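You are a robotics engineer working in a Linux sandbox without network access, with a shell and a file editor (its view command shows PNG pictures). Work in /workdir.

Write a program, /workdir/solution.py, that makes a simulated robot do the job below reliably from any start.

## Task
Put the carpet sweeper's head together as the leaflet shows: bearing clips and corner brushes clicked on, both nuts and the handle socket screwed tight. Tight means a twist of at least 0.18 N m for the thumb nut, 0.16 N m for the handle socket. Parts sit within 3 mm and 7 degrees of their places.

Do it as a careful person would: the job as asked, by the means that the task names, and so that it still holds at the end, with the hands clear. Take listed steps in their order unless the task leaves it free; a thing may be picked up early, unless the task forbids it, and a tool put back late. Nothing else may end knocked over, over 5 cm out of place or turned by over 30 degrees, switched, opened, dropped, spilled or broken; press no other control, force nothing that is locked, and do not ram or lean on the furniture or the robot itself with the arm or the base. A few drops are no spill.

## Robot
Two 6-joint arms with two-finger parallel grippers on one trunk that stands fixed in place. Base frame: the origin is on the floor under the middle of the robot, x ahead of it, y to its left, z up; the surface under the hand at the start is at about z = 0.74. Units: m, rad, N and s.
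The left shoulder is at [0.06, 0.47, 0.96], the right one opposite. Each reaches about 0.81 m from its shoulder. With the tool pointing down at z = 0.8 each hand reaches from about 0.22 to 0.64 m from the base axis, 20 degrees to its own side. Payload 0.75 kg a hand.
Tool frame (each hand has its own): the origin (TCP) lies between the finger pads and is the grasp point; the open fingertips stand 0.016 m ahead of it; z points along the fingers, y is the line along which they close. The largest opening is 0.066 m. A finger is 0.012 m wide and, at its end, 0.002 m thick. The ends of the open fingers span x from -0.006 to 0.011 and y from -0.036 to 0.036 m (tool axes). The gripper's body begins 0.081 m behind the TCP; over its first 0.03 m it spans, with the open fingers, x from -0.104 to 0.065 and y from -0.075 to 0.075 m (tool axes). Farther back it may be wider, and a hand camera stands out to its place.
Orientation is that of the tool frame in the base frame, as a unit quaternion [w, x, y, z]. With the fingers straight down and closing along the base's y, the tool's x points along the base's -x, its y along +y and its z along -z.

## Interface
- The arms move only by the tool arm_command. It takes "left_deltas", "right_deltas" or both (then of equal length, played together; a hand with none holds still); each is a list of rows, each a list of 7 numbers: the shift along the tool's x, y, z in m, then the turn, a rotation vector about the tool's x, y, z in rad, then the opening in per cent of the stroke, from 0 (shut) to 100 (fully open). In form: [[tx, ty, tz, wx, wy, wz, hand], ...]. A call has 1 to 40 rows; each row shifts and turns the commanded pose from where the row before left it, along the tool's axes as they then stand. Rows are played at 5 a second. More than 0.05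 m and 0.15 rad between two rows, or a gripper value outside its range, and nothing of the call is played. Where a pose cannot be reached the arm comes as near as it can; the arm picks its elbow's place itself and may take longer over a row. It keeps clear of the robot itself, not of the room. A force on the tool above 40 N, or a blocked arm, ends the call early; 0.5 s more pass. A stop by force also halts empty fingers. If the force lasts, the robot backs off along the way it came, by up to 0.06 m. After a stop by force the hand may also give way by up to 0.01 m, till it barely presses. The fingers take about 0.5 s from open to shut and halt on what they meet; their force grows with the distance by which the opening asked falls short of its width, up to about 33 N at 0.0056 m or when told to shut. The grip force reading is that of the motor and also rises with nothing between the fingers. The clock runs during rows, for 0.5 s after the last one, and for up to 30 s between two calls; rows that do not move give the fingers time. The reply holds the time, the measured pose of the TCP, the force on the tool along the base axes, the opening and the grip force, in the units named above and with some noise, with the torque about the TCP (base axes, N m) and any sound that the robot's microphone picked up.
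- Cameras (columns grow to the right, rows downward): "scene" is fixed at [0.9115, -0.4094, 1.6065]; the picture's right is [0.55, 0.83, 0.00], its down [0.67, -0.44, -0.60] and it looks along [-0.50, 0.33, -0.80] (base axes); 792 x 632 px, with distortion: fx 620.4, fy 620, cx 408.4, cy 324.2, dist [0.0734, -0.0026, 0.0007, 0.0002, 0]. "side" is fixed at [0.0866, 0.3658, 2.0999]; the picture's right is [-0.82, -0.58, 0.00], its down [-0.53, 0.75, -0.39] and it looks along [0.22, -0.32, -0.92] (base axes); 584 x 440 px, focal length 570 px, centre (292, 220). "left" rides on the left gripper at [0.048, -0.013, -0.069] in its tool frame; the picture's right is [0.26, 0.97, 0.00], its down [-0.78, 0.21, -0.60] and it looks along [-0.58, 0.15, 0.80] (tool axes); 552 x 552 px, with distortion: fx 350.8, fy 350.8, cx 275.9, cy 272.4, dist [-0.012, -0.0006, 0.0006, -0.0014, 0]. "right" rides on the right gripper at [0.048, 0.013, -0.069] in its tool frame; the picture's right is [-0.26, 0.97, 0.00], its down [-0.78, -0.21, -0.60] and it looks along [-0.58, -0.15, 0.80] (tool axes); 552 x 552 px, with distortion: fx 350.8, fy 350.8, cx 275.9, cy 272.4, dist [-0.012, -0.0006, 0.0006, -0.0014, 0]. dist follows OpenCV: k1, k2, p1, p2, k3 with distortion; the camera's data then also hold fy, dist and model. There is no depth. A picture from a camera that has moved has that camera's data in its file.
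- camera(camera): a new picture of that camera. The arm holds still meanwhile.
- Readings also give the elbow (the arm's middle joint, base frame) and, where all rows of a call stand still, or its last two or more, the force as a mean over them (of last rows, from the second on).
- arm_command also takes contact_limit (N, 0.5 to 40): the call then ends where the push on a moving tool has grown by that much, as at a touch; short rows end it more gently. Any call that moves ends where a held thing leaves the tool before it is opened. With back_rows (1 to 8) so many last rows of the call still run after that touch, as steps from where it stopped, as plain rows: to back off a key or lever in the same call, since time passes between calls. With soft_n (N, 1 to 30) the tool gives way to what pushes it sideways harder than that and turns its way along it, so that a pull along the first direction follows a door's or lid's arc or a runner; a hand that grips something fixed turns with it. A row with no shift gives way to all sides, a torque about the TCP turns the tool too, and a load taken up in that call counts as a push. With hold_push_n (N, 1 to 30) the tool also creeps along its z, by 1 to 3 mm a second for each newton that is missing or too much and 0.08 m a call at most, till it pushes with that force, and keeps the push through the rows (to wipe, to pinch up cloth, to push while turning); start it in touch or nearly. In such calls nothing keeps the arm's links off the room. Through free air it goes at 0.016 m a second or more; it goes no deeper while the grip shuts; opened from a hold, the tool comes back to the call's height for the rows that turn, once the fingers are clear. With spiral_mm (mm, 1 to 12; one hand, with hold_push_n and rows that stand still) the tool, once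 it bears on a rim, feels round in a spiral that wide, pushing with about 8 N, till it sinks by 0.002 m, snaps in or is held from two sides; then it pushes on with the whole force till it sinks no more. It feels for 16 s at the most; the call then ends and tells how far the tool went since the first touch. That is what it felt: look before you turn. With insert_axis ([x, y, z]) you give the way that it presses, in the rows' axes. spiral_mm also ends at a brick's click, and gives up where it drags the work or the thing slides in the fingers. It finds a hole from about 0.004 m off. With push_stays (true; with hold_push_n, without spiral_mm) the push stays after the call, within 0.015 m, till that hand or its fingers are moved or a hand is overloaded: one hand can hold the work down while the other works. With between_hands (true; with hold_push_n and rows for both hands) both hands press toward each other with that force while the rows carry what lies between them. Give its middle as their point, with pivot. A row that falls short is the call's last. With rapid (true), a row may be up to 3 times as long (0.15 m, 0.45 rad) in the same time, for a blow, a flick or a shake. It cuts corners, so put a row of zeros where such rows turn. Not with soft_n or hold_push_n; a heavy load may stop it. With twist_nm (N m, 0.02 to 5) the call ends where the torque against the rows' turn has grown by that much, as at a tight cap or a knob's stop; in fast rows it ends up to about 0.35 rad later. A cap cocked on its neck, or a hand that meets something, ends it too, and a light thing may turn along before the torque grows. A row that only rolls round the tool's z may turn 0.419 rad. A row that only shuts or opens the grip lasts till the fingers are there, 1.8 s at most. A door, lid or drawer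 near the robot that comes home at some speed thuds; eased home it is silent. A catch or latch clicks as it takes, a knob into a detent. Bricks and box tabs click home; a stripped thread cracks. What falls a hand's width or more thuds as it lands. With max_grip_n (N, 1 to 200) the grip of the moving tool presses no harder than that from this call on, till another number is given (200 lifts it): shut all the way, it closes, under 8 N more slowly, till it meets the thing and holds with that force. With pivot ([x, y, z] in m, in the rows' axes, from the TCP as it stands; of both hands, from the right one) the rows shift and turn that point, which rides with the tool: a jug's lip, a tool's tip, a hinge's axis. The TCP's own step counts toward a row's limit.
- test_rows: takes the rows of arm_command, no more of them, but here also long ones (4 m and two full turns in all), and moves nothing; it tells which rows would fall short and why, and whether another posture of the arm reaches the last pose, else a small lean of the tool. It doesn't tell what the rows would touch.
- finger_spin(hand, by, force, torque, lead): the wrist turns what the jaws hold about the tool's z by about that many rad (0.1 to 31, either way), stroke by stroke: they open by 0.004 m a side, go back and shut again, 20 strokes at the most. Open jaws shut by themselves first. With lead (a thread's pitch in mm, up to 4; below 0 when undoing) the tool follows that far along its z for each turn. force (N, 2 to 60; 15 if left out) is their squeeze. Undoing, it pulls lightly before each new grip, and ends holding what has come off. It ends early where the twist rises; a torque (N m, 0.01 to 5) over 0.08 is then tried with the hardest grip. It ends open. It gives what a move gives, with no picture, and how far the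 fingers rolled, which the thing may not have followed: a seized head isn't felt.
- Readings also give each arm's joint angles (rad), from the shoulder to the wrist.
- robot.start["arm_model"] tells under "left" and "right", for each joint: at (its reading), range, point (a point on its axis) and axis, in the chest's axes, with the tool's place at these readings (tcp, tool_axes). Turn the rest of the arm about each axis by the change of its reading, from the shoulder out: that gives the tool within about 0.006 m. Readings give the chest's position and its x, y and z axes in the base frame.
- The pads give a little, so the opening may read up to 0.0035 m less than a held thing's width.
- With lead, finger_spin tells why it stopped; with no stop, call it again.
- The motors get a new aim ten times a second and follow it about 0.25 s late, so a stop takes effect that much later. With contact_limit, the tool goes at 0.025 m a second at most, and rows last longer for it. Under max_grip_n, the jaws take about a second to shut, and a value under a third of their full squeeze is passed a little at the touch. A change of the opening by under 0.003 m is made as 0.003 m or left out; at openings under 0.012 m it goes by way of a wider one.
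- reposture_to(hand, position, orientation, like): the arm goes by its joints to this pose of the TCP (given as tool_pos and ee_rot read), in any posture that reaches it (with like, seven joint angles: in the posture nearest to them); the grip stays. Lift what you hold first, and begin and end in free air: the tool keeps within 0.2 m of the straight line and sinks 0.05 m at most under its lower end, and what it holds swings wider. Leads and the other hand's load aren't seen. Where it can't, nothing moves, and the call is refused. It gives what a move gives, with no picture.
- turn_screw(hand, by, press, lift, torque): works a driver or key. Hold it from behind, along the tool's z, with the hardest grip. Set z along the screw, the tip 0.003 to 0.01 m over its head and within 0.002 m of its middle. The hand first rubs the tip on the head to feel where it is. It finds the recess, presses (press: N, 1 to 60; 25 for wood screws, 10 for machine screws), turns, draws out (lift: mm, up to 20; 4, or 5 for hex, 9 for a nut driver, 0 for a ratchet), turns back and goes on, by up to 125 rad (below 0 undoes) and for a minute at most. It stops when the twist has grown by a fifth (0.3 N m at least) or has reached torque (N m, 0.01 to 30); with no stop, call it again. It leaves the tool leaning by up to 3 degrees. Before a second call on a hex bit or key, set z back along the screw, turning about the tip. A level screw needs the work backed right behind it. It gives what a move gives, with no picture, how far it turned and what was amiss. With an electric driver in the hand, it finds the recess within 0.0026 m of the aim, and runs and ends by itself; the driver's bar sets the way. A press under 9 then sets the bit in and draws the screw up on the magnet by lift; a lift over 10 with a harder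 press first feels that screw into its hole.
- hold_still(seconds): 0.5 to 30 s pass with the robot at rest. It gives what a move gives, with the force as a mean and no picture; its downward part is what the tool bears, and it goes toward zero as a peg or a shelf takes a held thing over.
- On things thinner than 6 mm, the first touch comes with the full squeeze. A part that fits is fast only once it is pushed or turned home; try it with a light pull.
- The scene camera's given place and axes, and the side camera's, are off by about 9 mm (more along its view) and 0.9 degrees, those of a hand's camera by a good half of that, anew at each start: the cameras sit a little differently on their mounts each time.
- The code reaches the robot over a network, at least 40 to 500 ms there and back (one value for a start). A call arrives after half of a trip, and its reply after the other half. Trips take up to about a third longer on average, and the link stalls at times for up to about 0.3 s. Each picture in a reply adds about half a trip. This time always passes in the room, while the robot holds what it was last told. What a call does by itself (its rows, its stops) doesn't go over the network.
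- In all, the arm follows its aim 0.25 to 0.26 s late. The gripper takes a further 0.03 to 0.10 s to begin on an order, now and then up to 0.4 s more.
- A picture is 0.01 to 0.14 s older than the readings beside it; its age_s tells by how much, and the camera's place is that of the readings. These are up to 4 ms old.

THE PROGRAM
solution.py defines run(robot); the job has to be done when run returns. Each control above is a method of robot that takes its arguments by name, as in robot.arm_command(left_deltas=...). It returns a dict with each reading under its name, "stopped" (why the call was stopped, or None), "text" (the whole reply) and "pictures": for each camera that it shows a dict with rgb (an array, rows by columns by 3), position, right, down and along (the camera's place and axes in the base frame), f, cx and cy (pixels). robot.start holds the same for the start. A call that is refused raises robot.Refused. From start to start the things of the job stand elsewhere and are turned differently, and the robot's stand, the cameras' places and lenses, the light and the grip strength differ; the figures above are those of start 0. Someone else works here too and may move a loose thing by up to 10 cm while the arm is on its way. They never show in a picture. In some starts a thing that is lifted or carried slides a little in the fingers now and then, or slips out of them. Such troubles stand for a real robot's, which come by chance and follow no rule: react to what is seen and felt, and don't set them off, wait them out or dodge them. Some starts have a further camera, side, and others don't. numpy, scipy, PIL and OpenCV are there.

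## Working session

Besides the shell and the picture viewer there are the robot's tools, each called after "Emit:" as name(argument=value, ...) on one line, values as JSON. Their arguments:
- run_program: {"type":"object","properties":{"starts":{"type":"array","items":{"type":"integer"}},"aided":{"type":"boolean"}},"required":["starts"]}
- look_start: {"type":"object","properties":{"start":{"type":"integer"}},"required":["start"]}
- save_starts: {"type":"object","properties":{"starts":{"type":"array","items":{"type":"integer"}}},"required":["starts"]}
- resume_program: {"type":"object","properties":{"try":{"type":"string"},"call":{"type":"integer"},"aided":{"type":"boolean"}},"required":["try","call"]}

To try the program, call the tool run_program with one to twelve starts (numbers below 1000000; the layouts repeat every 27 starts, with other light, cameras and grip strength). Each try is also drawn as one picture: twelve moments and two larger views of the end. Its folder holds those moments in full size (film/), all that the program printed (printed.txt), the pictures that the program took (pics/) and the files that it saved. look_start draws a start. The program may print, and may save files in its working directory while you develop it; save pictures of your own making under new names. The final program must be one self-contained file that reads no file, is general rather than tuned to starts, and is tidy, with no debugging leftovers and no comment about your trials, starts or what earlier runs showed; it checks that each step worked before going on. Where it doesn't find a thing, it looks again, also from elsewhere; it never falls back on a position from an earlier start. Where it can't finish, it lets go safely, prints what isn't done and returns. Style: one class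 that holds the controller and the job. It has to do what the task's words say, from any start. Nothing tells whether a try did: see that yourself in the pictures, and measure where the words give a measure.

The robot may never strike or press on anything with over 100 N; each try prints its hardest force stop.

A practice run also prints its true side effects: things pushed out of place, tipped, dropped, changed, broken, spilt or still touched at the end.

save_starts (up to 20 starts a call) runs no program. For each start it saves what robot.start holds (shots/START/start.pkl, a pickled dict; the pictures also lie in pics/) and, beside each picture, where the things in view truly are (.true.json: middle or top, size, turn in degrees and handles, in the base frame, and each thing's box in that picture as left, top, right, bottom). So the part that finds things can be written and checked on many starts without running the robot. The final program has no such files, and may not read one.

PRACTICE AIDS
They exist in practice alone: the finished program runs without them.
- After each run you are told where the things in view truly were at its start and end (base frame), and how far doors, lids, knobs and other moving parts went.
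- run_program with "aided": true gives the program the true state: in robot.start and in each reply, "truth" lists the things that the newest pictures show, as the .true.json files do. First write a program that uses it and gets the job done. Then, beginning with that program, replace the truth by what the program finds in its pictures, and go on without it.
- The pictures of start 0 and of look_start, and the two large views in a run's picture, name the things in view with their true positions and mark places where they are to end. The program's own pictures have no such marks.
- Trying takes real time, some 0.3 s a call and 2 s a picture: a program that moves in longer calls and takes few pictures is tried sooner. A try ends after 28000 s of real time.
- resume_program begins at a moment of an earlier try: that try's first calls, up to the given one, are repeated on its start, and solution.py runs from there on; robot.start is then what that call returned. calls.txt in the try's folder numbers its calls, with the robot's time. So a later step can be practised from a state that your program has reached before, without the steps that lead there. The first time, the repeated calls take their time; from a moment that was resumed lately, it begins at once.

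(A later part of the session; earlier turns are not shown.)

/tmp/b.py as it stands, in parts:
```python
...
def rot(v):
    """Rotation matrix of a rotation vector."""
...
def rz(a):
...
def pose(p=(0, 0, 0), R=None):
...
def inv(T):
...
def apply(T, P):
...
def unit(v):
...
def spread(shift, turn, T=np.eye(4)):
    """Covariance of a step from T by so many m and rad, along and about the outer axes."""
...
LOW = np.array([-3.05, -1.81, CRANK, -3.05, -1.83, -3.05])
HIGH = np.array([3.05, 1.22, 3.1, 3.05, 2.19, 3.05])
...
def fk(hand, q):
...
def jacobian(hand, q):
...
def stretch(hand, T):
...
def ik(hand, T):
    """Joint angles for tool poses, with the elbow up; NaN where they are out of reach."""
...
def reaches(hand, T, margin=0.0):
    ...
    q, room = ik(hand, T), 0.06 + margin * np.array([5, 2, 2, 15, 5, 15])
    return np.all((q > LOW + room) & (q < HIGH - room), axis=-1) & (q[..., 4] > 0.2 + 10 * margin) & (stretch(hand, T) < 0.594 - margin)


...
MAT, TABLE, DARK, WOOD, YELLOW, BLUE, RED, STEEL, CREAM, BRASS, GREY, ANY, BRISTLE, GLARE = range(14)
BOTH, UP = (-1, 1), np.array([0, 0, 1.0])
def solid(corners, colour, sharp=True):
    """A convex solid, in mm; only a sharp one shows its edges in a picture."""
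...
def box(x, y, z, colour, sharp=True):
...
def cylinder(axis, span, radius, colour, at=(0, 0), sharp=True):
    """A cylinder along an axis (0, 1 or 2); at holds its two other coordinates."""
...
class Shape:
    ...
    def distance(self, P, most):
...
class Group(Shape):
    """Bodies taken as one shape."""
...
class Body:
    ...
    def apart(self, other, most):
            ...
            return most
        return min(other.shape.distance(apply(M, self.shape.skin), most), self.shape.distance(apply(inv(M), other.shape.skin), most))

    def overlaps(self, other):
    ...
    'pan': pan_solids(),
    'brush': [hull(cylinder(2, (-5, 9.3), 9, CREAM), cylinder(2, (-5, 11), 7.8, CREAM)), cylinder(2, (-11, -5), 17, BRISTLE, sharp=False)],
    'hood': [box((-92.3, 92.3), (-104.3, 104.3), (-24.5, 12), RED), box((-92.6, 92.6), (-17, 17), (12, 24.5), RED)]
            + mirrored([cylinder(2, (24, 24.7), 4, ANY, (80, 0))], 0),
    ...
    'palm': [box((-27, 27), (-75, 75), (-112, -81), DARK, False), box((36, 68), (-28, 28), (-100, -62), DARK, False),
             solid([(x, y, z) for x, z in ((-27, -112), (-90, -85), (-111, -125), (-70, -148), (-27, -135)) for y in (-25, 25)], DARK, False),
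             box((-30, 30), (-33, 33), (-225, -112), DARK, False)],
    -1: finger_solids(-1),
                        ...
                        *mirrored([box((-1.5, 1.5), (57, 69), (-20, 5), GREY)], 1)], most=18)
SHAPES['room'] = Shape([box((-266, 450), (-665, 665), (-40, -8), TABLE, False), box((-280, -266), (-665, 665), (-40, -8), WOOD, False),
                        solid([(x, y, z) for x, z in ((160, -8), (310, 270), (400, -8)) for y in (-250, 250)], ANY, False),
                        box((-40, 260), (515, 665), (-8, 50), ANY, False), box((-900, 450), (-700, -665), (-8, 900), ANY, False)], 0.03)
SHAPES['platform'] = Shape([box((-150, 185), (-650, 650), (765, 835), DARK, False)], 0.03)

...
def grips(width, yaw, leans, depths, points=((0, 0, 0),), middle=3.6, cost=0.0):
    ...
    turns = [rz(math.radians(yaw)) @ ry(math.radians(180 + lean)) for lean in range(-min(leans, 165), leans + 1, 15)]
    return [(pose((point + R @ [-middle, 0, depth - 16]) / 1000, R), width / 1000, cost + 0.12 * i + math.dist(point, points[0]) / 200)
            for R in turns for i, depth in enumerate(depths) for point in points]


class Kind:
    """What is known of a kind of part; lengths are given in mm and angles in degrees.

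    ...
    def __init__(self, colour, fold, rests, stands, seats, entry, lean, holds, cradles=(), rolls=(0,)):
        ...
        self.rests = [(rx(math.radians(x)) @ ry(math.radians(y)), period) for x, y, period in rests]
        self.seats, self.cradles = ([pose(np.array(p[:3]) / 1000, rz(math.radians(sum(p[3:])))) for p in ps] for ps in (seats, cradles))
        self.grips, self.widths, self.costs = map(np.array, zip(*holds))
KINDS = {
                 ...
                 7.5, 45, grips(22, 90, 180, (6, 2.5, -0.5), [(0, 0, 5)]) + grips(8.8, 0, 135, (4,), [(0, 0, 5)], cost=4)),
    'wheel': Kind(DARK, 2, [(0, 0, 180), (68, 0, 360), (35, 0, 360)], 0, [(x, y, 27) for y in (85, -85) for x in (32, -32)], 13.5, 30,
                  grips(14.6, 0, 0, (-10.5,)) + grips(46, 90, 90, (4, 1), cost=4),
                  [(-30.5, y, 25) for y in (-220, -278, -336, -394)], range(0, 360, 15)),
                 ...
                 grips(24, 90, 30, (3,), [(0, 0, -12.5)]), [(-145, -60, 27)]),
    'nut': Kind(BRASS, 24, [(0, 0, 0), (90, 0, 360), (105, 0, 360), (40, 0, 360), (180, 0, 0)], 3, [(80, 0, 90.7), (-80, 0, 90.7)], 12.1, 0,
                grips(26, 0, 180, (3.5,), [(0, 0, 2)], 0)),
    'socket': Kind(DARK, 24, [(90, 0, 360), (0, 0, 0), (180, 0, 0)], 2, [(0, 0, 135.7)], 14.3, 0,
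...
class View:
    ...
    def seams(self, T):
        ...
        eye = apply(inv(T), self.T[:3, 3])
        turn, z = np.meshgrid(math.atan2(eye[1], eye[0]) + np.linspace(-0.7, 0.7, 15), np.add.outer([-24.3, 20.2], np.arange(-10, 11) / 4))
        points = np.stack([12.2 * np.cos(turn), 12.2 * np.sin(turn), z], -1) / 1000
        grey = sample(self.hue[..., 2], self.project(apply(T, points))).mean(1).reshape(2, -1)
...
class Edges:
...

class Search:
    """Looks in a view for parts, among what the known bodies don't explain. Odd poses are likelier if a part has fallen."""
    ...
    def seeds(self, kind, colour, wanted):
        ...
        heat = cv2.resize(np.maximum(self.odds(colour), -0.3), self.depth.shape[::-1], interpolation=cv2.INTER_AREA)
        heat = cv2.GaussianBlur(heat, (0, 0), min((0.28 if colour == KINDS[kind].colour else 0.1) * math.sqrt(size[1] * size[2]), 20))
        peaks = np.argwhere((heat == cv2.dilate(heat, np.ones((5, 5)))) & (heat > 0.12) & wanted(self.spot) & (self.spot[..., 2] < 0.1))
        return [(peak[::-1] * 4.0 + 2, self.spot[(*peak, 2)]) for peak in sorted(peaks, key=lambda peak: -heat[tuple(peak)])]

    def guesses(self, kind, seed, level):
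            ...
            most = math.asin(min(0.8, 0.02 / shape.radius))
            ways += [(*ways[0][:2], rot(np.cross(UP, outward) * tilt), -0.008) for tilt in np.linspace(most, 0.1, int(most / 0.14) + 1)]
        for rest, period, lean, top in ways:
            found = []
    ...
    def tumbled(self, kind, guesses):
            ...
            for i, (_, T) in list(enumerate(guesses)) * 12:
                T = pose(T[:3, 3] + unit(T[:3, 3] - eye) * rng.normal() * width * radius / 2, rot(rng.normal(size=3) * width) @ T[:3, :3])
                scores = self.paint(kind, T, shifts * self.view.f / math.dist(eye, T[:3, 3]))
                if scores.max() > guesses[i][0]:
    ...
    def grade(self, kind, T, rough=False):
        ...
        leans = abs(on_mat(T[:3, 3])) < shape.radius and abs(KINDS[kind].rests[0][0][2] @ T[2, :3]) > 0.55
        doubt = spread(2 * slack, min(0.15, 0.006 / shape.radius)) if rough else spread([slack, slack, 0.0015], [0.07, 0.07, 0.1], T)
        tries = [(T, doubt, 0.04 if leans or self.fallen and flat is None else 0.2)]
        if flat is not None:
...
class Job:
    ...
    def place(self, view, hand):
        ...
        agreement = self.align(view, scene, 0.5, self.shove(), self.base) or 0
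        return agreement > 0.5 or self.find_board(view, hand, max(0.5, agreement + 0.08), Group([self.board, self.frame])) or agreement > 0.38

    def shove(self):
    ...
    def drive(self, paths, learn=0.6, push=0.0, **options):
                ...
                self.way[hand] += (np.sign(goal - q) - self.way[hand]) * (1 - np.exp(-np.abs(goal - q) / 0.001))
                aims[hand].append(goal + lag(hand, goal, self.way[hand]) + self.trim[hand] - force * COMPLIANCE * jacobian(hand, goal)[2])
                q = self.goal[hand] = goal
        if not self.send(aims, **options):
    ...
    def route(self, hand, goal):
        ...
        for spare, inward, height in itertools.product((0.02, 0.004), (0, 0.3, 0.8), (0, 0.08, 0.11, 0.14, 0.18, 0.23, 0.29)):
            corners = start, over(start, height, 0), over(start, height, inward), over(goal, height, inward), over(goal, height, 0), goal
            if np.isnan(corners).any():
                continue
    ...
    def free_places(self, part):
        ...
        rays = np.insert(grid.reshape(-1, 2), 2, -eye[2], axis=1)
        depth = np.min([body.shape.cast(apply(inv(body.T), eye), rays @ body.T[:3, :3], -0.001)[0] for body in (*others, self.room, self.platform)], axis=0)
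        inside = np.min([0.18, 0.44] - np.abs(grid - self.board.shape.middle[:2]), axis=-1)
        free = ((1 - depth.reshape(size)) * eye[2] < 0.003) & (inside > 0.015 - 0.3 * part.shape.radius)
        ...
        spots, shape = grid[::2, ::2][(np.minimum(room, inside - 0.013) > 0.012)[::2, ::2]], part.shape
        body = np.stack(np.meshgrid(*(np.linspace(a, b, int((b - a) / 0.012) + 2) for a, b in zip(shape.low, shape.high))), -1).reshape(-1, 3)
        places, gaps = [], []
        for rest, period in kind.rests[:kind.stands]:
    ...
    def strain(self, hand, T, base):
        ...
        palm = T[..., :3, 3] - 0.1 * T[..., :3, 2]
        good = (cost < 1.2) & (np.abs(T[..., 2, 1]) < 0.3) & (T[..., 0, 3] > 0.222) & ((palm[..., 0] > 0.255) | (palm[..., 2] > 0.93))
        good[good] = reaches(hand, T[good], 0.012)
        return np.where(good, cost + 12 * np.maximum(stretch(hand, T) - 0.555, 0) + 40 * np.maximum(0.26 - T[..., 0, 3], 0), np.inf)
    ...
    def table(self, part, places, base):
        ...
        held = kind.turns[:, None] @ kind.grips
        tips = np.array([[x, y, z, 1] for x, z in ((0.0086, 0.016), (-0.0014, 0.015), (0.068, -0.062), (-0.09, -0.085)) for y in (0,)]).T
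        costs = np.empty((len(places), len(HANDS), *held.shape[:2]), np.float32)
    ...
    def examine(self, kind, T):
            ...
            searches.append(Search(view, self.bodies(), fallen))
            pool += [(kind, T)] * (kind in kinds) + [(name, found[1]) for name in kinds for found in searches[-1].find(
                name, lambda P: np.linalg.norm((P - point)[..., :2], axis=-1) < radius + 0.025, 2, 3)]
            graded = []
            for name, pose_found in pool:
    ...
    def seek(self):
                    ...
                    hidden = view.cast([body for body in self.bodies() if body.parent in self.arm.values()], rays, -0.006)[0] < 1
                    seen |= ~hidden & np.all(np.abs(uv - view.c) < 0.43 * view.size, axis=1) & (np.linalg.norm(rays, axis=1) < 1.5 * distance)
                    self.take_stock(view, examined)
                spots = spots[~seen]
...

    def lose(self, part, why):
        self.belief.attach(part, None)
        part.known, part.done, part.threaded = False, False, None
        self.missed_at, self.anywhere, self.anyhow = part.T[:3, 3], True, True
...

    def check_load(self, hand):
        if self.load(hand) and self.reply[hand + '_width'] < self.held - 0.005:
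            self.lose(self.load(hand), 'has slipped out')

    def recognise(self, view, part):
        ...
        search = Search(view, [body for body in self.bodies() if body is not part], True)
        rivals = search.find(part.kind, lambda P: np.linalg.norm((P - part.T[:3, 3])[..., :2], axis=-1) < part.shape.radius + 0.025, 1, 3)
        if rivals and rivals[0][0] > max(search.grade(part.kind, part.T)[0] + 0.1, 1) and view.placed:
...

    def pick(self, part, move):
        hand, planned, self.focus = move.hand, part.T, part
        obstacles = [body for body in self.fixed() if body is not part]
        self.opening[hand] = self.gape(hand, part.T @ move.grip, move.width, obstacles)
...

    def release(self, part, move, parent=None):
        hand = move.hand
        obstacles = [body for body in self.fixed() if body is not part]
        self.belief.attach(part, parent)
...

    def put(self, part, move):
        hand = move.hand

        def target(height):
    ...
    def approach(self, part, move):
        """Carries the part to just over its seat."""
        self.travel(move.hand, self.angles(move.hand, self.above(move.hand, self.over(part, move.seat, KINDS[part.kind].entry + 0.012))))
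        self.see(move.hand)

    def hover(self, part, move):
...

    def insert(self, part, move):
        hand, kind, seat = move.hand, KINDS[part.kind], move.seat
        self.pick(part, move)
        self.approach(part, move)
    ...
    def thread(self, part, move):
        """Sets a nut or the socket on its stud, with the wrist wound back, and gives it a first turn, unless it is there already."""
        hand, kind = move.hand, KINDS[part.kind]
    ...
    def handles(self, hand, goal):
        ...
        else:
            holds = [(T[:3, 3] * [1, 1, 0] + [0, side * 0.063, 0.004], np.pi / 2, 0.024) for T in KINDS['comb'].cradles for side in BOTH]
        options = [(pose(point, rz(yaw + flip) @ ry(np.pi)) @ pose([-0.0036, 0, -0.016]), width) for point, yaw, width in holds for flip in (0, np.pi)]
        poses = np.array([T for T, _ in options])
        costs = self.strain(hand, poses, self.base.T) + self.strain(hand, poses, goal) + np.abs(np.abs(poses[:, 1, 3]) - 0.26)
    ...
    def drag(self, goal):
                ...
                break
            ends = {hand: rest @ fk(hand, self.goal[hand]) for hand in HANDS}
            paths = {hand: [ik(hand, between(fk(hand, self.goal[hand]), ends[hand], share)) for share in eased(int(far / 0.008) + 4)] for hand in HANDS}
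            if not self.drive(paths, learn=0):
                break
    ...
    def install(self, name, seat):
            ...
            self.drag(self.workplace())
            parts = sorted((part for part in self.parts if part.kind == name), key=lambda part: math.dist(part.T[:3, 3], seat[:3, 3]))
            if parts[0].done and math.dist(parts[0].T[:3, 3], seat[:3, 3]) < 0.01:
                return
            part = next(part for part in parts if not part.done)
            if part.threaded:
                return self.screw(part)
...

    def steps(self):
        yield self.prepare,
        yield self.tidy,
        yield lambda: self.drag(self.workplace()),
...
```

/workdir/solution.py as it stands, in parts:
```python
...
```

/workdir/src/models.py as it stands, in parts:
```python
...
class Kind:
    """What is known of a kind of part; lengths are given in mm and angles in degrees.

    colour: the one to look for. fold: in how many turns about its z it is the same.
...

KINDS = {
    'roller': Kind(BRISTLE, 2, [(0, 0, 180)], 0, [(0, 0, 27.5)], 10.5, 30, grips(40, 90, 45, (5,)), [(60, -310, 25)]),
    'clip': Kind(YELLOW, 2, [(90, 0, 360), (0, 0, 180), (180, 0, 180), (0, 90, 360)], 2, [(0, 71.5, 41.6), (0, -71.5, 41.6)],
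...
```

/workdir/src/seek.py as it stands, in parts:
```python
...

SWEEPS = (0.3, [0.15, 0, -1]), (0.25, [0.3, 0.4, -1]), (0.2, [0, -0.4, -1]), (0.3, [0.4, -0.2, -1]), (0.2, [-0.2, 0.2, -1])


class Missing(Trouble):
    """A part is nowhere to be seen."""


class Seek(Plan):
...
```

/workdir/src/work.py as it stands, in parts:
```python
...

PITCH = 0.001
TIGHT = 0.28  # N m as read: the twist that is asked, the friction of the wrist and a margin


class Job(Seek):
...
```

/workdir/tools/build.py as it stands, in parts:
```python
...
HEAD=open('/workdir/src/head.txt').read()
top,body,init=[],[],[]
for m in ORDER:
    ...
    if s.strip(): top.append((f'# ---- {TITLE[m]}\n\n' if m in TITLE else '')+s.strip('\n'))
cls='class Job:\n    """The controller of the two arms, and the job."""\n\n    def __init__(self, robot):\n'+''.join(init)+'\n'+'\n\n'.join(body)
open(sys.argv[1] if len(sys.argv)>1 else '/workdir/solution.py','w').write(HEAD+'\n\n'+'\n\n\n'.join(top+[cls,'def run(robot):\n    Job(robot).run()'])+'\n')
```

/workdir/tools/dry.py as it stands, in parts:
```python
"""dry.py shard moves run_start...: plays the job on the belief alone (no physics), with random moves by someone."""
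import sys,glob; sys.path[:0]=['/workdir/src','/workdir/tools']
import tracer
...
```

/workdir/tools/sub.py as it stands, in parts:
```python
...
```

```bash
cd /workdir; cp -r src old/src_046; python tools/build.py /tmp/before.py; python - <<'E'
import sys; sys.path.insert(0,'/workdir/tools')
from sub import sub
sub('kin',"""    return np.all((q > LOW + room) & (q < HIGH - room), axis=-1) & (q[..., 4] > 0.2 + 10 * margin) & (stretch(hand, T) < 0.594 - margin)""",
"""    in_range = np.all((q > LOW + room) & (q < HIGH - room), axis=-1)
    return in_range & (q[..., 4] > 0.2 + 10 * margin) & (stretch(hand, T) < 0.594 - margin)""")
sub('shapes',"""        return min(other.shape.distance(apply(M, self.shape.skin), most), self.shape.distance(apply(inv(M), other.shape.skin), most))""",
"""        return min(other.shape.distance(apply(M, self.shape.skin), most),
                   self.shape.distance(apply(inv(M), other.shape.skin), most))""")
sub('models',"""cylinder(2, (-5, 11), 7.8, CREAM)), cylinder(2, (-11, -5)""","""cylinder(2, (-5, 11), 7.8, CREAM)),
              cylinder(2, (-11, -5)""")
sub('models',"""             solid([(x, y, z) for x, z in ((-27, -112), (-90, -85), (-111, -125), (-70, -148), (-27, -135)) for y in (-25, 25)], DARK, False),""",
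"""             solid([(x, y, z) for x, z in ((-27, -112), (-90, -85), (-111, -125), (-70, -148), (-27, -135)) for y in (-25, 25)],
                   DARK, False),""")
sub('models',"""(-40, -8), TABLE, False), box((-280""","""(-40, -8), TABLE, False),
                        box((-280""")
sub('models',"""(-8, 50), ANY, False), box((-900""","""(-8, 50), ANY, False),
                        box((-900""")
sub('models',"""    return [(pose((point + R @ [-middle, 0, depth - 16]) / 1000, R), width / 1000, cost + 0.12 * i + math.dist(point, points[0]) / 200)
""","""    return [(pose((point + R @ [-middle, 0, depth - 16]) / 1000, R), width / 1000,
             cost + 0.12 * i + math.dist(point, points[0]) / 200)
""")
sub('models',"""        self.seats, self.cradles = ([pose(np.array(p[:3]) / 1000, rz(math.radians(sum(p[3:])))) for p in ps] for ps in (seats, cradles))""",
"""        self.seats, self.cradles = ([pose(np.array(p[:3]) / 1000, rz(math.radians(sum(p[3:])))) for p in places]
                                    for places in (seats, cradles))""")
sub('models',"""0, [(x, y, 27) for y in (85, -85) for x in (32, -32)], 13.5, 30,
                  grips(14.6""","""0, [(x, y, 27) for y in (85, -85) for x in (32, -32)],
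                  13.5, 30, grips(14.6""")
sub('models',"""3, [(80, 0, 90.7), (-80, 0, 90.7)], 12.1, 0,
                grips(26""","""3, [(80, 0, 90.7), (-80, 0, 90.7)],
                12.1, 0, grips(26""")
sub('vision',"""np.linspace(-0.7, 0.7, 15), np.add.outer""","""np.linspace(-0.7, 0.7, 15),
                              np.add.outer""")
sub('detect',"""        heat = cv2.GaussianBlur(heat, (0, 0), min((0.28 if colour == KINDS[kind].colour else 0.1) * math.sqrt(size[1] * size[2]), 20))
        peaks = np.argwhere((heat == cv2.dilate(heat, np.ones((5, 5)))) & (heat > 0.12) & wanted(self.spot) & (self.spot[..., 2] < 0.1))
""","""        blur = (0.28 if colour == KINDS[kind].colour else 0.1) * math.sqrt(size[1] * size[2])
        heat = cv2.GaussianBlur(heat, (0, 0), min(blur, 20))
        hottest = (heat == cv2.dilate(heat, np.ones((5, 5)))) & (heat > 0.12)
        peaks = np.argwhere(hottest & wanted(self.spot) & (self.spot[..., 2] < 0.1))
""")
sub('detect',"""            ways += [(*ways[0][:2], rot(np.cross(UP, outward) * tilt), -0.008) for tilt in np.linspace(most, 0.1, int(most / 0.14) + 1)]
""","""            tilts = np.linspace(most, 0.1, int(most / 0.14) + 1)
            ways += [(*ways[0][:2], rot(np.cross(UP, outward) * tilt), -0.008) for tilt in tilts]
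""")
sub('detect',"""                T = pose(T[:3, 3] + unit(T[:3, 3] - eye) * rng.normal() * width * radius / 2, rot(rng.normal(size=3) * width) @ T[:3, :3])
""","""                point = T[:3, 3] + unit(T[:3, 3] - eye) * rng.normal() * width * radius / 2
                T = pose(point, rot(rng.normal(size=3) * width) @ T[:3, :3])
""")
sub('detect',"""        doubt = spread(2 * slack, min(0.15, 0.006 / shape.radius)) if rough else spread([slack, slack, 0.0015], [0.07, 0.07, 0.1], T)
""","""        if rough:
            doubt = spread(2 * slack, min(0.15, 0.006 / shape.radius))
        else:
            doubt = spread([slack, slack, 0.0015], [0.07, 0.07, 0.1], T)
""")
sub('sight',"""        return agreement > 0.5 or self.find_board(view, hand, max(0.5, agreement + 0.08), Group([self.board, self.frame])) or agreement > 0.38
""","""        if agreement > 0.5:
            return True
        return self.find_board(view, hand, max(0.5, agreement + 0.08), Group([self.board, self.frame])) or agreement > 0.38
""")
sub('motion',"""                aims[hand].append(goal + lag(hand, goal, self.way[hand]) + self.trim[hand] - force * COMPLIANCE * jacobian(hand, goal)[2])
""","""                give = force * COMPLIANCE * jacobian(hand, goal)[2]
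                aims[hand].append(goal + lag(hand, goal, self.way[hand]) + self.trim[hand] - give)
""")
sub('motion',"""            corners = start, over(start, height, 0), over(start, height, inward), over(goal, height, inward), over(goal, height, 0), goal
""","""            corners = (start, over(start, height, 0), over(start, height, inward),
                       over(goal, height, inward), over(goal, height, 0), goal)
""")
sub('plan',"""-0.001)[0] for body in (*others""","""-0.001)[0]
                        for body in (*others""")
sub('plan',"""        body = np.stack(np.meshgrid(*(np.linspace(a, b, int((b - a) / 0.012) + 2) for a, b in zip(shape.low, shape.high))), -1).reshape(-1, 3)
""","""        ticks = [np.linspace(a, b, int((b - a) / 0.012) + 2) for a, b in zip(shape.low, shape.high)]
        body = np.stack(np.meshgrid(*ticks), -1).reshape(-1, 3)
""")
sub('plan',"""        good = (cost < 1.2) & (np.abs(T[..., 2, 1]) < 0.3) & (T[..., 0, 3] > 0.222) & ((palm[..., 0] > 0.255) | (palm[..., 2] > 0.93))
""","""        off_robot = (T[..., 0, 3] > 0.222) & ((palm[..., 0] > 0.255) | (palm[..., 2] > 0.93))
        good = (cost < 1.2) & (np.abs(T[..., 2, 1]) < 0.3) & off_robot
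""")
sub('plan',"""[[x, y, z, 1] for x, z in ((0.0086, 0.016), (-0.0014, 0.015), (0.068, -0.062), (-0.09, -0.085)) for y in (0,)]""","""[[x, 0, z, 1] for x, z in ((0.0086, 0.016), (-0.0014, 0.015), (0.068, -0.062), (-0.09, -0.085))]""")
sub('seek',"""                    seen |= ~hidden & np.all(np.abs(uv - view.c) < 0.43 * view.size, axis=1) & (np.linalg.norm(rays, axis=1) < 1.5 * distance)
""","""                    central = np.all(np.abs(uv - view.c) < 0.43 * view.size, axis=1)
                    seen |= ~hidden & central & (np.linalg.norm(rays, axis=1) < 1.5 * distance)
""")
sub('detect','''class Search:''','''def around(point, reach):
    """A test of whether points lie near this one, as seen from above."""
    return lambda P: np.linalg.norm((P - point)[..., :2], axis=-1) < reach


class Search:''')
sub('work',"""lambda P: np.linalg.norm((P - part.T[:3, 3])[..., :2], axis=-1) < part.shape.radius + 0.025, 1, 3)""","""nearby(part.T[:3, 3], part.shape.radius + 0.025), 1, 3)""")
sub('detect','def around(point','def nearby(point')
sub('seek',"""            pool += [(kind, T)] * (kind in kinds) + [(name, found[1]) for name in kinds for found in searches[-1].find(
                name, lambda P: np.linalg.norm((P - point)[..., :2], axis=-1) < radius + 0.025, 2, 3)]
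""","""            pool += [(kind, T)] * (kind in kinds)
            pool += [(name, found[1]) for name in kinds for found in searches[-1].find(name, nearby(point, radius + 0.025), 2, 3)]
""")
sub('work',"""        self.travel(move.hand, self.angles(move.hand, self.above(move.hand, self.over(part, move.seat, KINDS[part.kind].entry + 0.012))))
        self.see(move.hand)
""","""        hand, T = move.hand, self.over(part, move.seat, KINDS[part.kind].entry + 0.012)
        self.travel(hand, self.angles(hand, self.above(hand, T)))
        self.see(hand)
""")
sub('work','''"""Sets a nut or the socket on its stud, with the wrist wound back, and gives it a first turn, unless it is there already."""''','''"""Sets a nut or the socket on its stud with the wrist wound back, and gives it a first turn."""''')
sub('work',"""np.pi / 2, 0.024) for T in KINDS['comb'].cradles""","""np.pi / 2, 0.024)
                     for T in KINDS['comb'].cradles""")
sub('work',"""-0.016]), width) for point, yaw""","""-0.016]), width)
                   for point, yaw""")
sub('work',"""            ends = {hand: rest @ fk(hand, self.goal[hand]) for hand in HANDS}
            paths = {hand: [ik(hand, between(fk(hand, self.goal[hand]), ends[hand], share)) for share in eased(int(far / 0.008) + 4)] for hand in HANDS}
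""","""            tools, shares = {hand: fk(hand, self.goal[hand]) for hand in HANDS}, eased(int(far / 0.008) + 4)
            paths = {hand: [ik(hand, between(T, rest @ T, share)) for share in shares] for hand, T in tools.items()}
""")
sub('work',"""            parts = sorted((part for part in self.parts if part.kind == name), key=lambda part: math.dist(part.T[:3, 3], seat[:3, 3]))
""","""            parts = [part for part in self.parts if part.kind == name]
            parts.sort(key=lambda part: math.dist(part.T[:3, 3], seat[:3, 3]))
""")
sub('work',"""            part = next(part for part in parts if not part.done)
""","""            part = min(parts, key=lambda part: part.done)
""")
# docstrings
sub('work','''    def lose(self, part, why):
''','''    def lose(self, part, why):
        """Gives up the step, and has the part searched for from where it was last known."""
''')
sub('work','''    def check_load(self, hand):
''','''    def check_load(self, hand):
        """A part is lost if the fingers that held it have closed further."""
''')
sub('work','''    def pick(self, part, move):
''','''    def pick(self, part, move):
        """Takes a part with the grip of a move, checks its width and lifts it."""
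''')
sub('work','''    def release(self, part, move, parent=None):
''','''    def release(self, part, move, parent=None):
        """Lets go of a part, lifts the hand and looks where the part has stayed."""
''')
sub('work','''    def put(self, part, move):
''','''    def put(self, part, move):
        """Sets the held part down at the goal of a move."""
''')
sub('work','''    def insert(self, part, move):
''','''    def insert(self, part, move):
        """Takes a part, lets it down onto its seat and checks that it sits there."""
''')
sub('work','''    def steps(self):
''','''    def steps(self):
        """The steps of the job, each as a method and its arguments."""
''')
sub('models','''class Kind:
    """What is known of a kind of part;''','''class Kind:
    """What is known of a kind of part, as listed in KINDS in the leaflet's order;''')
E
grep -n -A2 "What is known of a kind" src/models.py; python tools/build.py /tmp/b.py; awk 'length>132' /tmp/b.py | wc -l; sed -n 1,40p /tmp/b.py; grep -n -B3 -A12 "The robot and its job" /tmp/b.py; grep -n -A40 "^class Job" /tmp/b.py | head -50;  cat tools/dry.py | head -30
```

```text
121:    """What is known of a kind of part, as listed in KINDS in the leaflet's order; lengths are given in mm and angles in degrees.
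122-
123-    colour: the one to look for. fold: in how many turns about its z it is the same.
0
"""Puts the head of a carpet sweeper together.

All things are known by their shapes. The hand cameras lay these on the edges in their pictures, and a Kalman filter
keeps the poses of the board, the parts, the cameras and the soft arms. Poses are 4 x 4 matrices in the axes of the
board, with the origin on the mat under the middle of the sweeper's frame. The board is slid to where the right arm
reaches all seats from above, the parts are fitted in the order of the leaflet, and the board is slid back.
"""
import collections
import contextlib
import copy
import itertools
import math

import cv2
import numpy as np
from scipy.linalg import block_diag
from scipy.spatial import ConvexHull
from scipy.spatial.transform import Rotation


# ---- Geometry and the arms

def rot(v):
    """Rotation matrix of a rotation vector."""
    return cv2.Rodrigues(np.asarray(v, float).reshape(3))[0]


def rotvec(R):
    """Rotation vector of a rotation matrix."""
    v = np.array([R[2, 1] - R[1, 2], R[0, 2] - R[2, 0], R[1, 0] - R[0, 1]]) / 2
    s, c = np.linalg.norm(v), (np.trace(R) - 1) / 2
    if s < 1e-4 and c < 0:
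        return cv2.Rodrigues(np.ascontiguousarray(R, float))[0].ravel()
    return v * (math.atan2(s, c) / s) if s > 1e-12 else v


def rx(a):
    c, s = math.cos(a), math.sin(a)
    return np.array([[1, 0, 0], [0, c, -s], [0, s, c]])

926-        return max(graded, key=lambda g: g[0])
927-
928-
929:# ---- The robot and its job
930-
931-HANDS = ('right', 'left')
932-LENS = {hand: pose([0.0478, s * 0.0128, -0.0692], rot(rotvec(np.array(
933-    [[-s * 0.2557, 0.9667, 0], [-0.776, -s * 0.205, -0.5966], [-0.5766, -s * 0.1535, 0.8025]]).T)))
934-    for hand, s in zip(HANDS, (1, -1))}
935-
936-
937-OPEN, WOUND = 0.066, -2.65
938-COMPLIANCE = np.array([3.5, 3.55, 2, 9, 6, 9]) / 1000
939-Move = collections.namedtuple('Move', 'hand grip width goal seat')
940-
941-
978:class Job:
979-    """The controller of the two arms, and the job."""
980-
981-    def __init__(self, robot):
982-        self.robot, self.reply, self.belief = robot, robot.start, Belief()
983-        self.focus, self.missed_at, self.anywhere, self.anyhow = None, None, False, False
984-        self.tint, self.astray = dict.fromkeys(HANDS), set(HANDS)
985-        self.rng = np.random.default_rng(0)
986-        reset = self.belief.reset
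987-        self.board = Body('board', np.eye(4), shape=SHAPES['board'])
988-        place = pose([-0.56, 0.025, -0.748])
989-        vague = spread([0.07, 0.07, 0.006], [0.003, 0.003, 0.05])
990-        self.base = reset(Body('base', place), carried(place) @ vague @ carried(place).T)
991-        self.room = Body('room', np.eye(4), shape=SHAPES['room'])
992-        self.platform = Body('platform', np.eye(4), self.base, SHAPES['platform'])
993-        self.frame = reset(Body('frame', np.eye(4), shape=SHAPES['frame']), spread([7e-4, 7e-4, 2e-4], [0.001, 0.001, 0.005]))
994-        self.arm, self.lens, self.palm, self.fingers = {}, {}, {}, {}
995-        self.parts = [reset(Part(name), spread(0.1, 1)) for name, kind in KINDS.items() for _ in kind.seats]
996-        for hand in HANDS:
997-            arm = self.arm[hand] = reset(Arm(hand, self.base, ik(hand, self.measured(hand))), Arm.DOUBT)
998-            self.lens[hand] = reset(Body('lens', LENS[hand], arm), spread([0.0035, 0.0035, 0.006], 0.006))
999-            self.palm[hand] = Body('palm', np.eye(4), arm, SHAPES['palm'])
1000-            self.fingers[hand] = [Body('finger', np.eye(4), arm, SHAPES[side]) for side in BOTH]
1001-        self.take(robot.start)
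1002-        self.aim, self.goal, self.way, self.trim = {}, {}, {}, {}
1003-        self.tied, self.halt = False, None
1004-        self.opening = {hand: self.reply[hand + '_width'] for hand in HANDS}
1005-        self.home = self.held = None
1006-
1007-    # Seeing
1008-
1009-    def measured(self, hand):
1010-        return pose(self.reply[hand + '_tool_pos'], quat_matrix(self.reply[hand + '_ee_rot']))
1011-
1012-    def listen(self, reply):
1013-        """Counts the clicks that the part in focus makes."""
1014-        if self.focus:
1015-            self.focus.clicks += sum(reply['text'].partition('heard:')[2].count(sound) for sound in ('snap', 'click'))
1016-        return reply
1017-
1018-    def take(self, reply):
"""dry.py shard moves run_start...: plays the job on the belief alone (no physics), with random moves by someone."""
import sys,glob; sys.path[:0]=['/workdir/src','/workdir/tools']
import tracer
from tracer import *
def setq(s,hand,q):
    T=fk(hand,q); s.reply=dict(s.reply,text='',stopped=None); s.reply[hand+'_tool_pos']=T[:3,3]; s.reply[hand+'_ee_rot']=np.roll(Rotation.from_matrix(T[:3,:3]).as_quat(),1)
    s.reply[hand+'_width']=s.held if s.opening[hand]==0 and s.load(hand) else s.opening[hand]
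    s.goal[hand]=s.aim[hand]=q; s.take(s.reply)
def drive(s,paths,**k):
    for h,p in paths.items():
        assert not np.isnan(p).any(),'nan path'
        setq(s,h,p[-1])
    return True
Job.drive=drive; Job.anchor=lambda s,h:None; Job.see=lambda s,h:type("V",(),dict(placed=True)); Job.recognise=lambda *a:None; Job.look_at=lambda *a:None; Job.click=lambda s,*a:True; Job.seek=lambda s,n=None:None
def grip(s,h,o,**k):
    s.opening[h]=o; s.reply[h+'_width']=o or s.want; return s.reply[h+'_width']
Job.grip=grip
def stroke(s,p,firm):
    h,g,w=p.threaded[:3]; s.grip(h,w+.014); p.local=p.threaded.seat; s.shift(h,raised(p.T@g,.012)); return False
Job.stroke=stroke
def confirm(s,p,seat,t=0): p.done=True; p.local=seat
Job.confirm=confirm
pick=Job.pick; LOG=[]
def pk(s,p,m):
    s.want=m.width; p.support=None; s.n+=1
    if s.n in s.events and KINDS[p.kind].stands:
        for _ in range(300):
            d=s.dice.uniform(.04,.1); a=s.dice.uniform(0,7); T=pose(p.T[:3,3]+[d*math.cos(a),d*math.sin(a),0],rz(s.dice.uniform(-.5,.5))@p.T[:3,:3])
            T=p.shape.resting(T[:3,:3],[*T[:2,3],0]); b=Body('',raised(T,.012),shape=p.shape)
            if on_mat(T[:3,3])>.003 and all(Body('',T,shape=p.shape).apart(o,.004)>=.004 for o in s.fixed() if o not in (p,s.board,s.room)) and b.apart(s.board,.011)>.0105:
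```

```bash
cd /workdir; python - <<'E'
import sys; sys.path.insert(0,'/workdir/tools')
from sub import sub
sub('models','''    """What is known of a kind of part, as listed in KINDS in the leaflet's order; lengths are given in mm and angles in degrees.
''','''    """What is known of a kind of part; lengths are given in mm and angles in degrees.
''')
sub('models','''KINDS = {
''','''# In the order of the leaflet.
KINDS = {
''')
sub('motion','''import collections
import contextlib
from sight import *

OPEN, WOUND = 0.066, -2.65
COMPLIANCE = np.array([3.5, 3.55, 2, 9, 6, 9]) / 1000
Move = collections.namedtuple('Move', 'hand grip width goal seat')


class Trouble(Exception):
    """A step didn't go as planned."""
''','''import contextlib
from sight import *
''')
sub('seek','''
SWEEPS = (0.3, [0.15, 0, -1]), (0.25, [0.3, 0.4, -1]), (0.2, [0, -0.4, -1]), (0.3, [0.4, -0.2, -1]), (0.2, [-0.2, 0.2, -1])


class Missing(Trouble):
    """A part is nowhere to be seen."""
''','')
sub('work','''
PITCH = 0.001
TIGHT = 0.28  # N m as read: the twist that is asked, the friction of the wrist and a margin
''','')
sub('sight','''from scipy.spatial.transform import Rotation
''','''import collections
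from scipy.spatial.transform import Rotation
''')
sub('sight','''HANDS = ('right', 'left')
LENS = {''','''HANDS = ('right', 'left')
OPEN = 0.066  # the widest opening of the fingers
WOUND = -2.65  # the angle of the last joint at which a stroke of screwing begins
PITCH = 0.001  # of the threads
TIGHT = 0.28  # N m as read: the twist that is asked, the friction of the wrist and a margin
COMPLIANCE = np.array([3.5, 3.55, 2, 9, 6, 9]) / 1000  # how far each joint gives, in rad per N m

# The distance and the line of sight of each round of a search.
SWEEPS = (0.3, [0.15, 0, -1]), (0.25, [0.3, 0.4, -1]), (0.2, [0, -0.4, -1]), (0.3, [0.4, -0.2, -1]), (0.2, [-0.2, 0.2, -1])

# Where each camera is meant to sit on its hand.
LENS = {''')
sub('sight','''    for hand, s in zip(HANDS, (1, -1))}
''','''    for hand, s in zip(HANDS, (1, -1))}

# A hand takes a part, with the tool at grip in the part's axes, and brings it to goal. Seat is None if that is on the mat.
Move = collections.namedtuple('Move', 'hand grip width goal seat')


class Trouble(Exception):
    """A step didn't go as planned."""


class Missing(Trouble):
    """A part is nowhere to be seen."""
''')
s=open('/workdir/tools/build.py').read()
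s=s.replace('''    """The controller of the two arms, and the job."""\\n''','''    """The controller of the two arms, and the job.\\n'+DOC+'    """\\n''')
s=s.replace("top,body,init=","""DOC='''
    focus: the part that is being worked on. held: the width of the part in hand. home: the base's pose at the start.
    missed_at, anywhere, anyhow: where a part went astray, and whether it may lie anywhere and in any pose.
    astray: the hands that have lost their bearings. tied: whether one hand has to stay while the other moves.
    For each arm, goal is the wanted readings and aim what is commanded for them; way is how each joint turned last.
'''
top,body,init=""")
open('/workdir/tools/build.py','w').write(s)
E
python tools/build.py; sed -n 926,1000p solution.py; awk 'length>132' solution.py | wc -l; python -c "import solution"; tail -25 tools/dry.py | cut -c1-200
```

```text
            graded.append(((support or 0) + self.paint(kind, T, np.zeros((1, 2)))[0] - odd + collar, T))
        return max(graded, key=lambda g: g[0])


# ---- The robot and its job

HANDS = ('right', 'left')
OPEN = 0.066  # the widest opening of the fingers
WOUND = -2.65  # the angle of the last joint at which a stroke of screwing begins
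PITCH = 0.001  # of the threads
TIGHT = 0.28  # N m as read: the twist that is asked, the friction of the wrist and a margin
COMPLIANCE = np.array([3.5, 3.55, 2, 9, 6, 9]) / 1000  # how far each joint gives, in rad per N m

# The distance and the line of sight of each round of a search.
SWEEPS = (0.3, [0.15, 0, -1]), (0.25, [0.3, 0.4, -1]), (0.2, [0, -0.4, -1]), (0.3, [0.4, -0.2, -1]), (0.2, [-0.2, 0.2, -1])

# Where each camera is meant to sit on its hand.
LENS = {hand: pose([0.0478, s * 0.0128, -0.0692], rot(rotvec(np.array(
    [[-s * 0.2557, 0.9667, 0], [-0.776, -s * 0.205, -0.5966], [-0.5766, -s * 0.1535, 0.8025]]).T)))
    for hand, s in zip(HANDS, (1, -1))}

# A hand takes a part, with the tool at grip in the part's axes, and brings it to goal. Seat is None if that is on the mat.
Move = collections.namedtuple('Move', 'hand grip width goal seat')


class Trouble(Exception):
    """A step didn't go as planned."""


class Missing(Trouble):
    """A part is nowhere to be seen."""


def lag(hand, q, way):
    """How far ahead of its reading each soft joint has to be aimed while it turns the given way."""
    load = loads(hand, q)
    friction = np.array([2, 8, 5.5, 2, 2, 2.8]) + np.abs(load) * [0, 1.9, 0, 5, 7, 0]
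    return (way * friction - load * [0, 3.55, 2, 9, 6, 0]) / 1000


def between(A, B, share):
    return pose(A[:3, 3] + share * (B[:3, 3] - A[:3, 3]), A[:3, :3] @ rot(share * gap(A, B)[3:]))


def raised(T, height):
    return pose([0, 0, height]) @ T


def eased(count):
    """Shares of a way, row by row, that begin and end gently."""
    speed = np.minimum(np.minimum(np.arange(1, count + 1) / 2, (np.arange(count, 0, -1) / 3.5) ** 1.5), 1)
    return np.cumsum(speed) / speed.sum()


class Job:
    """The controller of the two arms, and the job.

    focus: the part that is being worked on. held: the width of the part in hand. home: the base's pose at the start.
    missed_at, anywhere, anyhow: where a part went astray, and whether it may lie anywhere and in any pose.
    astray: the hands that have lost their bearings. tied: whether one hand has to stay while the other moves.
    For each arm, goal is the wanted readings and aim what is commanded for them; way is how each joint turned last.
    """

    def __init__(self, robot):
        self.robot, self.reply, self.belief = robot, robot.start, Belief()
        self.focus, self.missed_at, self.anywhere, self.anyhow = None, None, False, False
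        self.tint, self.astray = dict.fromkeys(HANDS), set(HANDS)
        self.rng = np.random.default_rng(0)
        reset = self.belief.reset
        self.board = Body('board', np.eye(4), shape=SHAPES['board'])
        place = pose([-0.56, 0.025, -0.748])
        vague = spread([0.07, 0.07, 0.006], [0.003, 0.003, 0.05])
        self.base = reset(Body('base', place), carried(place) @ vague @ carried(place).T)
        self.room = Body('room', np.eye(4), shape=SHAPES['room'])
        self.platform = Body('platform', np.eye(4), self.base, SHAPES['platform'])
0
Job.pick=pk
drag=Job.drag
def dg(s,goal):
    if math.dist(inv(s.base.T)[:2,3],inv(goal)[:2,3])>=.02: LOG.append('DRAG')
    drag(s,goal)
Job.drag=dg
cw=Job.clear_way
def c(s,p,seat): LOG.append(f'CLEAR({p.kind})'); cw(s,p,seat)
Job.clear_way=c
class R:
    class Refused(Exception): pass
import builtins,work
work.print=lambda t:LOG.append(t) if 'moved' not in t else None
def play(f,moves,seed):
    j=load(f)[0]; j.robot=R; j.halt=None; j.n=0; j.dice=np.random.default_rng(seed); j.rng=np.random.default_rng(seed); j.events=set(j.dice.choice(32,moves,replace=False)+1); j.want=.02; LOG.clear(); 
    ok=all(j.persist(*st) for st in list(j.steps())[1:])
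    if not ok: dump(j,f'/workdir/v/dry_{f.split("start")[1].split("/")[0]}_{seed}.pkl')
    else: j.finish()
    print(f.split('start')[1].split('/')[0],seed,'OK' if ok else 'FAIL',j.n,'picks %.0fs'%(time.process_time()-t),*[l for l in LOG if len(l)>2][:14],flush=True)
if __name__=='__main__':
    L={}
    for f in sorted(glob.glob('/workdir/runs/0[3-9]*/snap/step1.pkl')):
        s=int(f.split('start')[1].split('/')[0].split('_')[0])
        if '036_start112' not in f and (len(sys.argv)<5 or str(s) in sys.argv[4:]): L[s%27]=f
    for f in list(L.values())[int(sys.argv[1])::2]: play(f,int(sys.argv[2]),int(sys.argv[3]))
```

```bash
cd /workdir; python - <<'E'
import ast,builtins,symtable
src=open('solution.py').read()
import importlib.util
sp=importlib.util.spec_from_file_location('s','solution.py'); m=importlib.util.module_from_spec(sp); sp.loader.exec_module(m)
def walk(t):
    for s in t.get_symbols():
        if s.is_global() and s.is_referenced() and not hasattr(m,s.get_name()) and not hasattr(builtins,s.get_name()): print('undefined',t.get_name(),s.get_name())
    for c in t.get_children(): walk(c)
walk(symtable.symtable(src,'s','exec'))
import collections
t=ast.parse(src); J=[n for n in t.body if isinstance(n,ast.ClassDef) and n.name=='Job'][0]
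print([k for k,v in collections.Counter(n.name for n in J.body if isinstance(n,ast.FunctionDef)).items() if v>1],[k for k,v in collections.Counter(n.name for n in t.body if isinstance(n,(ast.FunctionDef,ast.ClassDef))).items() if v>1])
E
sed -i 's/^def play(f,moves,seed):/def play(f,moves,seed):\n    t=time.process_time()/' tools/dry.py; (timeout 280 python tools/dry.py 0 1 5 231 232 & timeout 280 python tools/dry.py 1 1 5 231 232; wait) 2>&1 | tail; df -h /workdir | tail -1; du -sh runs
```

```text
undefined top x
undefined top z
undefined top y
undefined top name
undefined top solids
undefined top hand
undefined top s
[] []
232 5 FAIL 4 picks 6s DRAG Setback: the right hand has missed its hold on the board. DRAG Setback: the right hand has missed its hold on the board. DRAG Setback: the right hand has missed its hold on the board. DRAG Setback: the right hand has missed its hold on the board. DRAG Setback: the right hand has missed its hold on the board. DRAG Setback: the right hand has missed its hold on the board. DRAG Setback: the right hand has missed its hold on the board.
231 5 FAIL 5 picks 8s DRAG Setback: the right hand has missed its hold on the board. DRAG Setback: the right hand has missed its hold on the board. DRAG Setback: the right hand has missed its hold on the board. DRAG Setback: the right hand has missed its hold on the board. DRAG Setback: the right hand has missed its hold on the board. DRAG Setback: the right hand has missed its hold on the board. DRAG Setback: the right hand has missed its hold on the board.
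/dev/vda        252G   27G   56G  33% /
25G	runs
```

```bash
cd /workdir; sed -i "s/s.reply\[h+'_width'\]=o or s.want;/s.reply[h+'_width']=o or (dict(right=.031,left=.024)[h] if s.tied else s.want);/" tools/dry.py; (timeout 280 python tools/dry.py 0 1 5 231 232 & timeout 280 python tools/dry.py 1 1 5 231 232; wait) 2>&1 | tail | cut -c1-400; cp solution.py keep/built_047.py
```

```text
232 5 OK 31 picks 32s DRAG MOVED brush[-177. -234.] DRAG
231 5 OK 32 picks 41s DRAG MOVED brush[-185. -234.] DRAG
```

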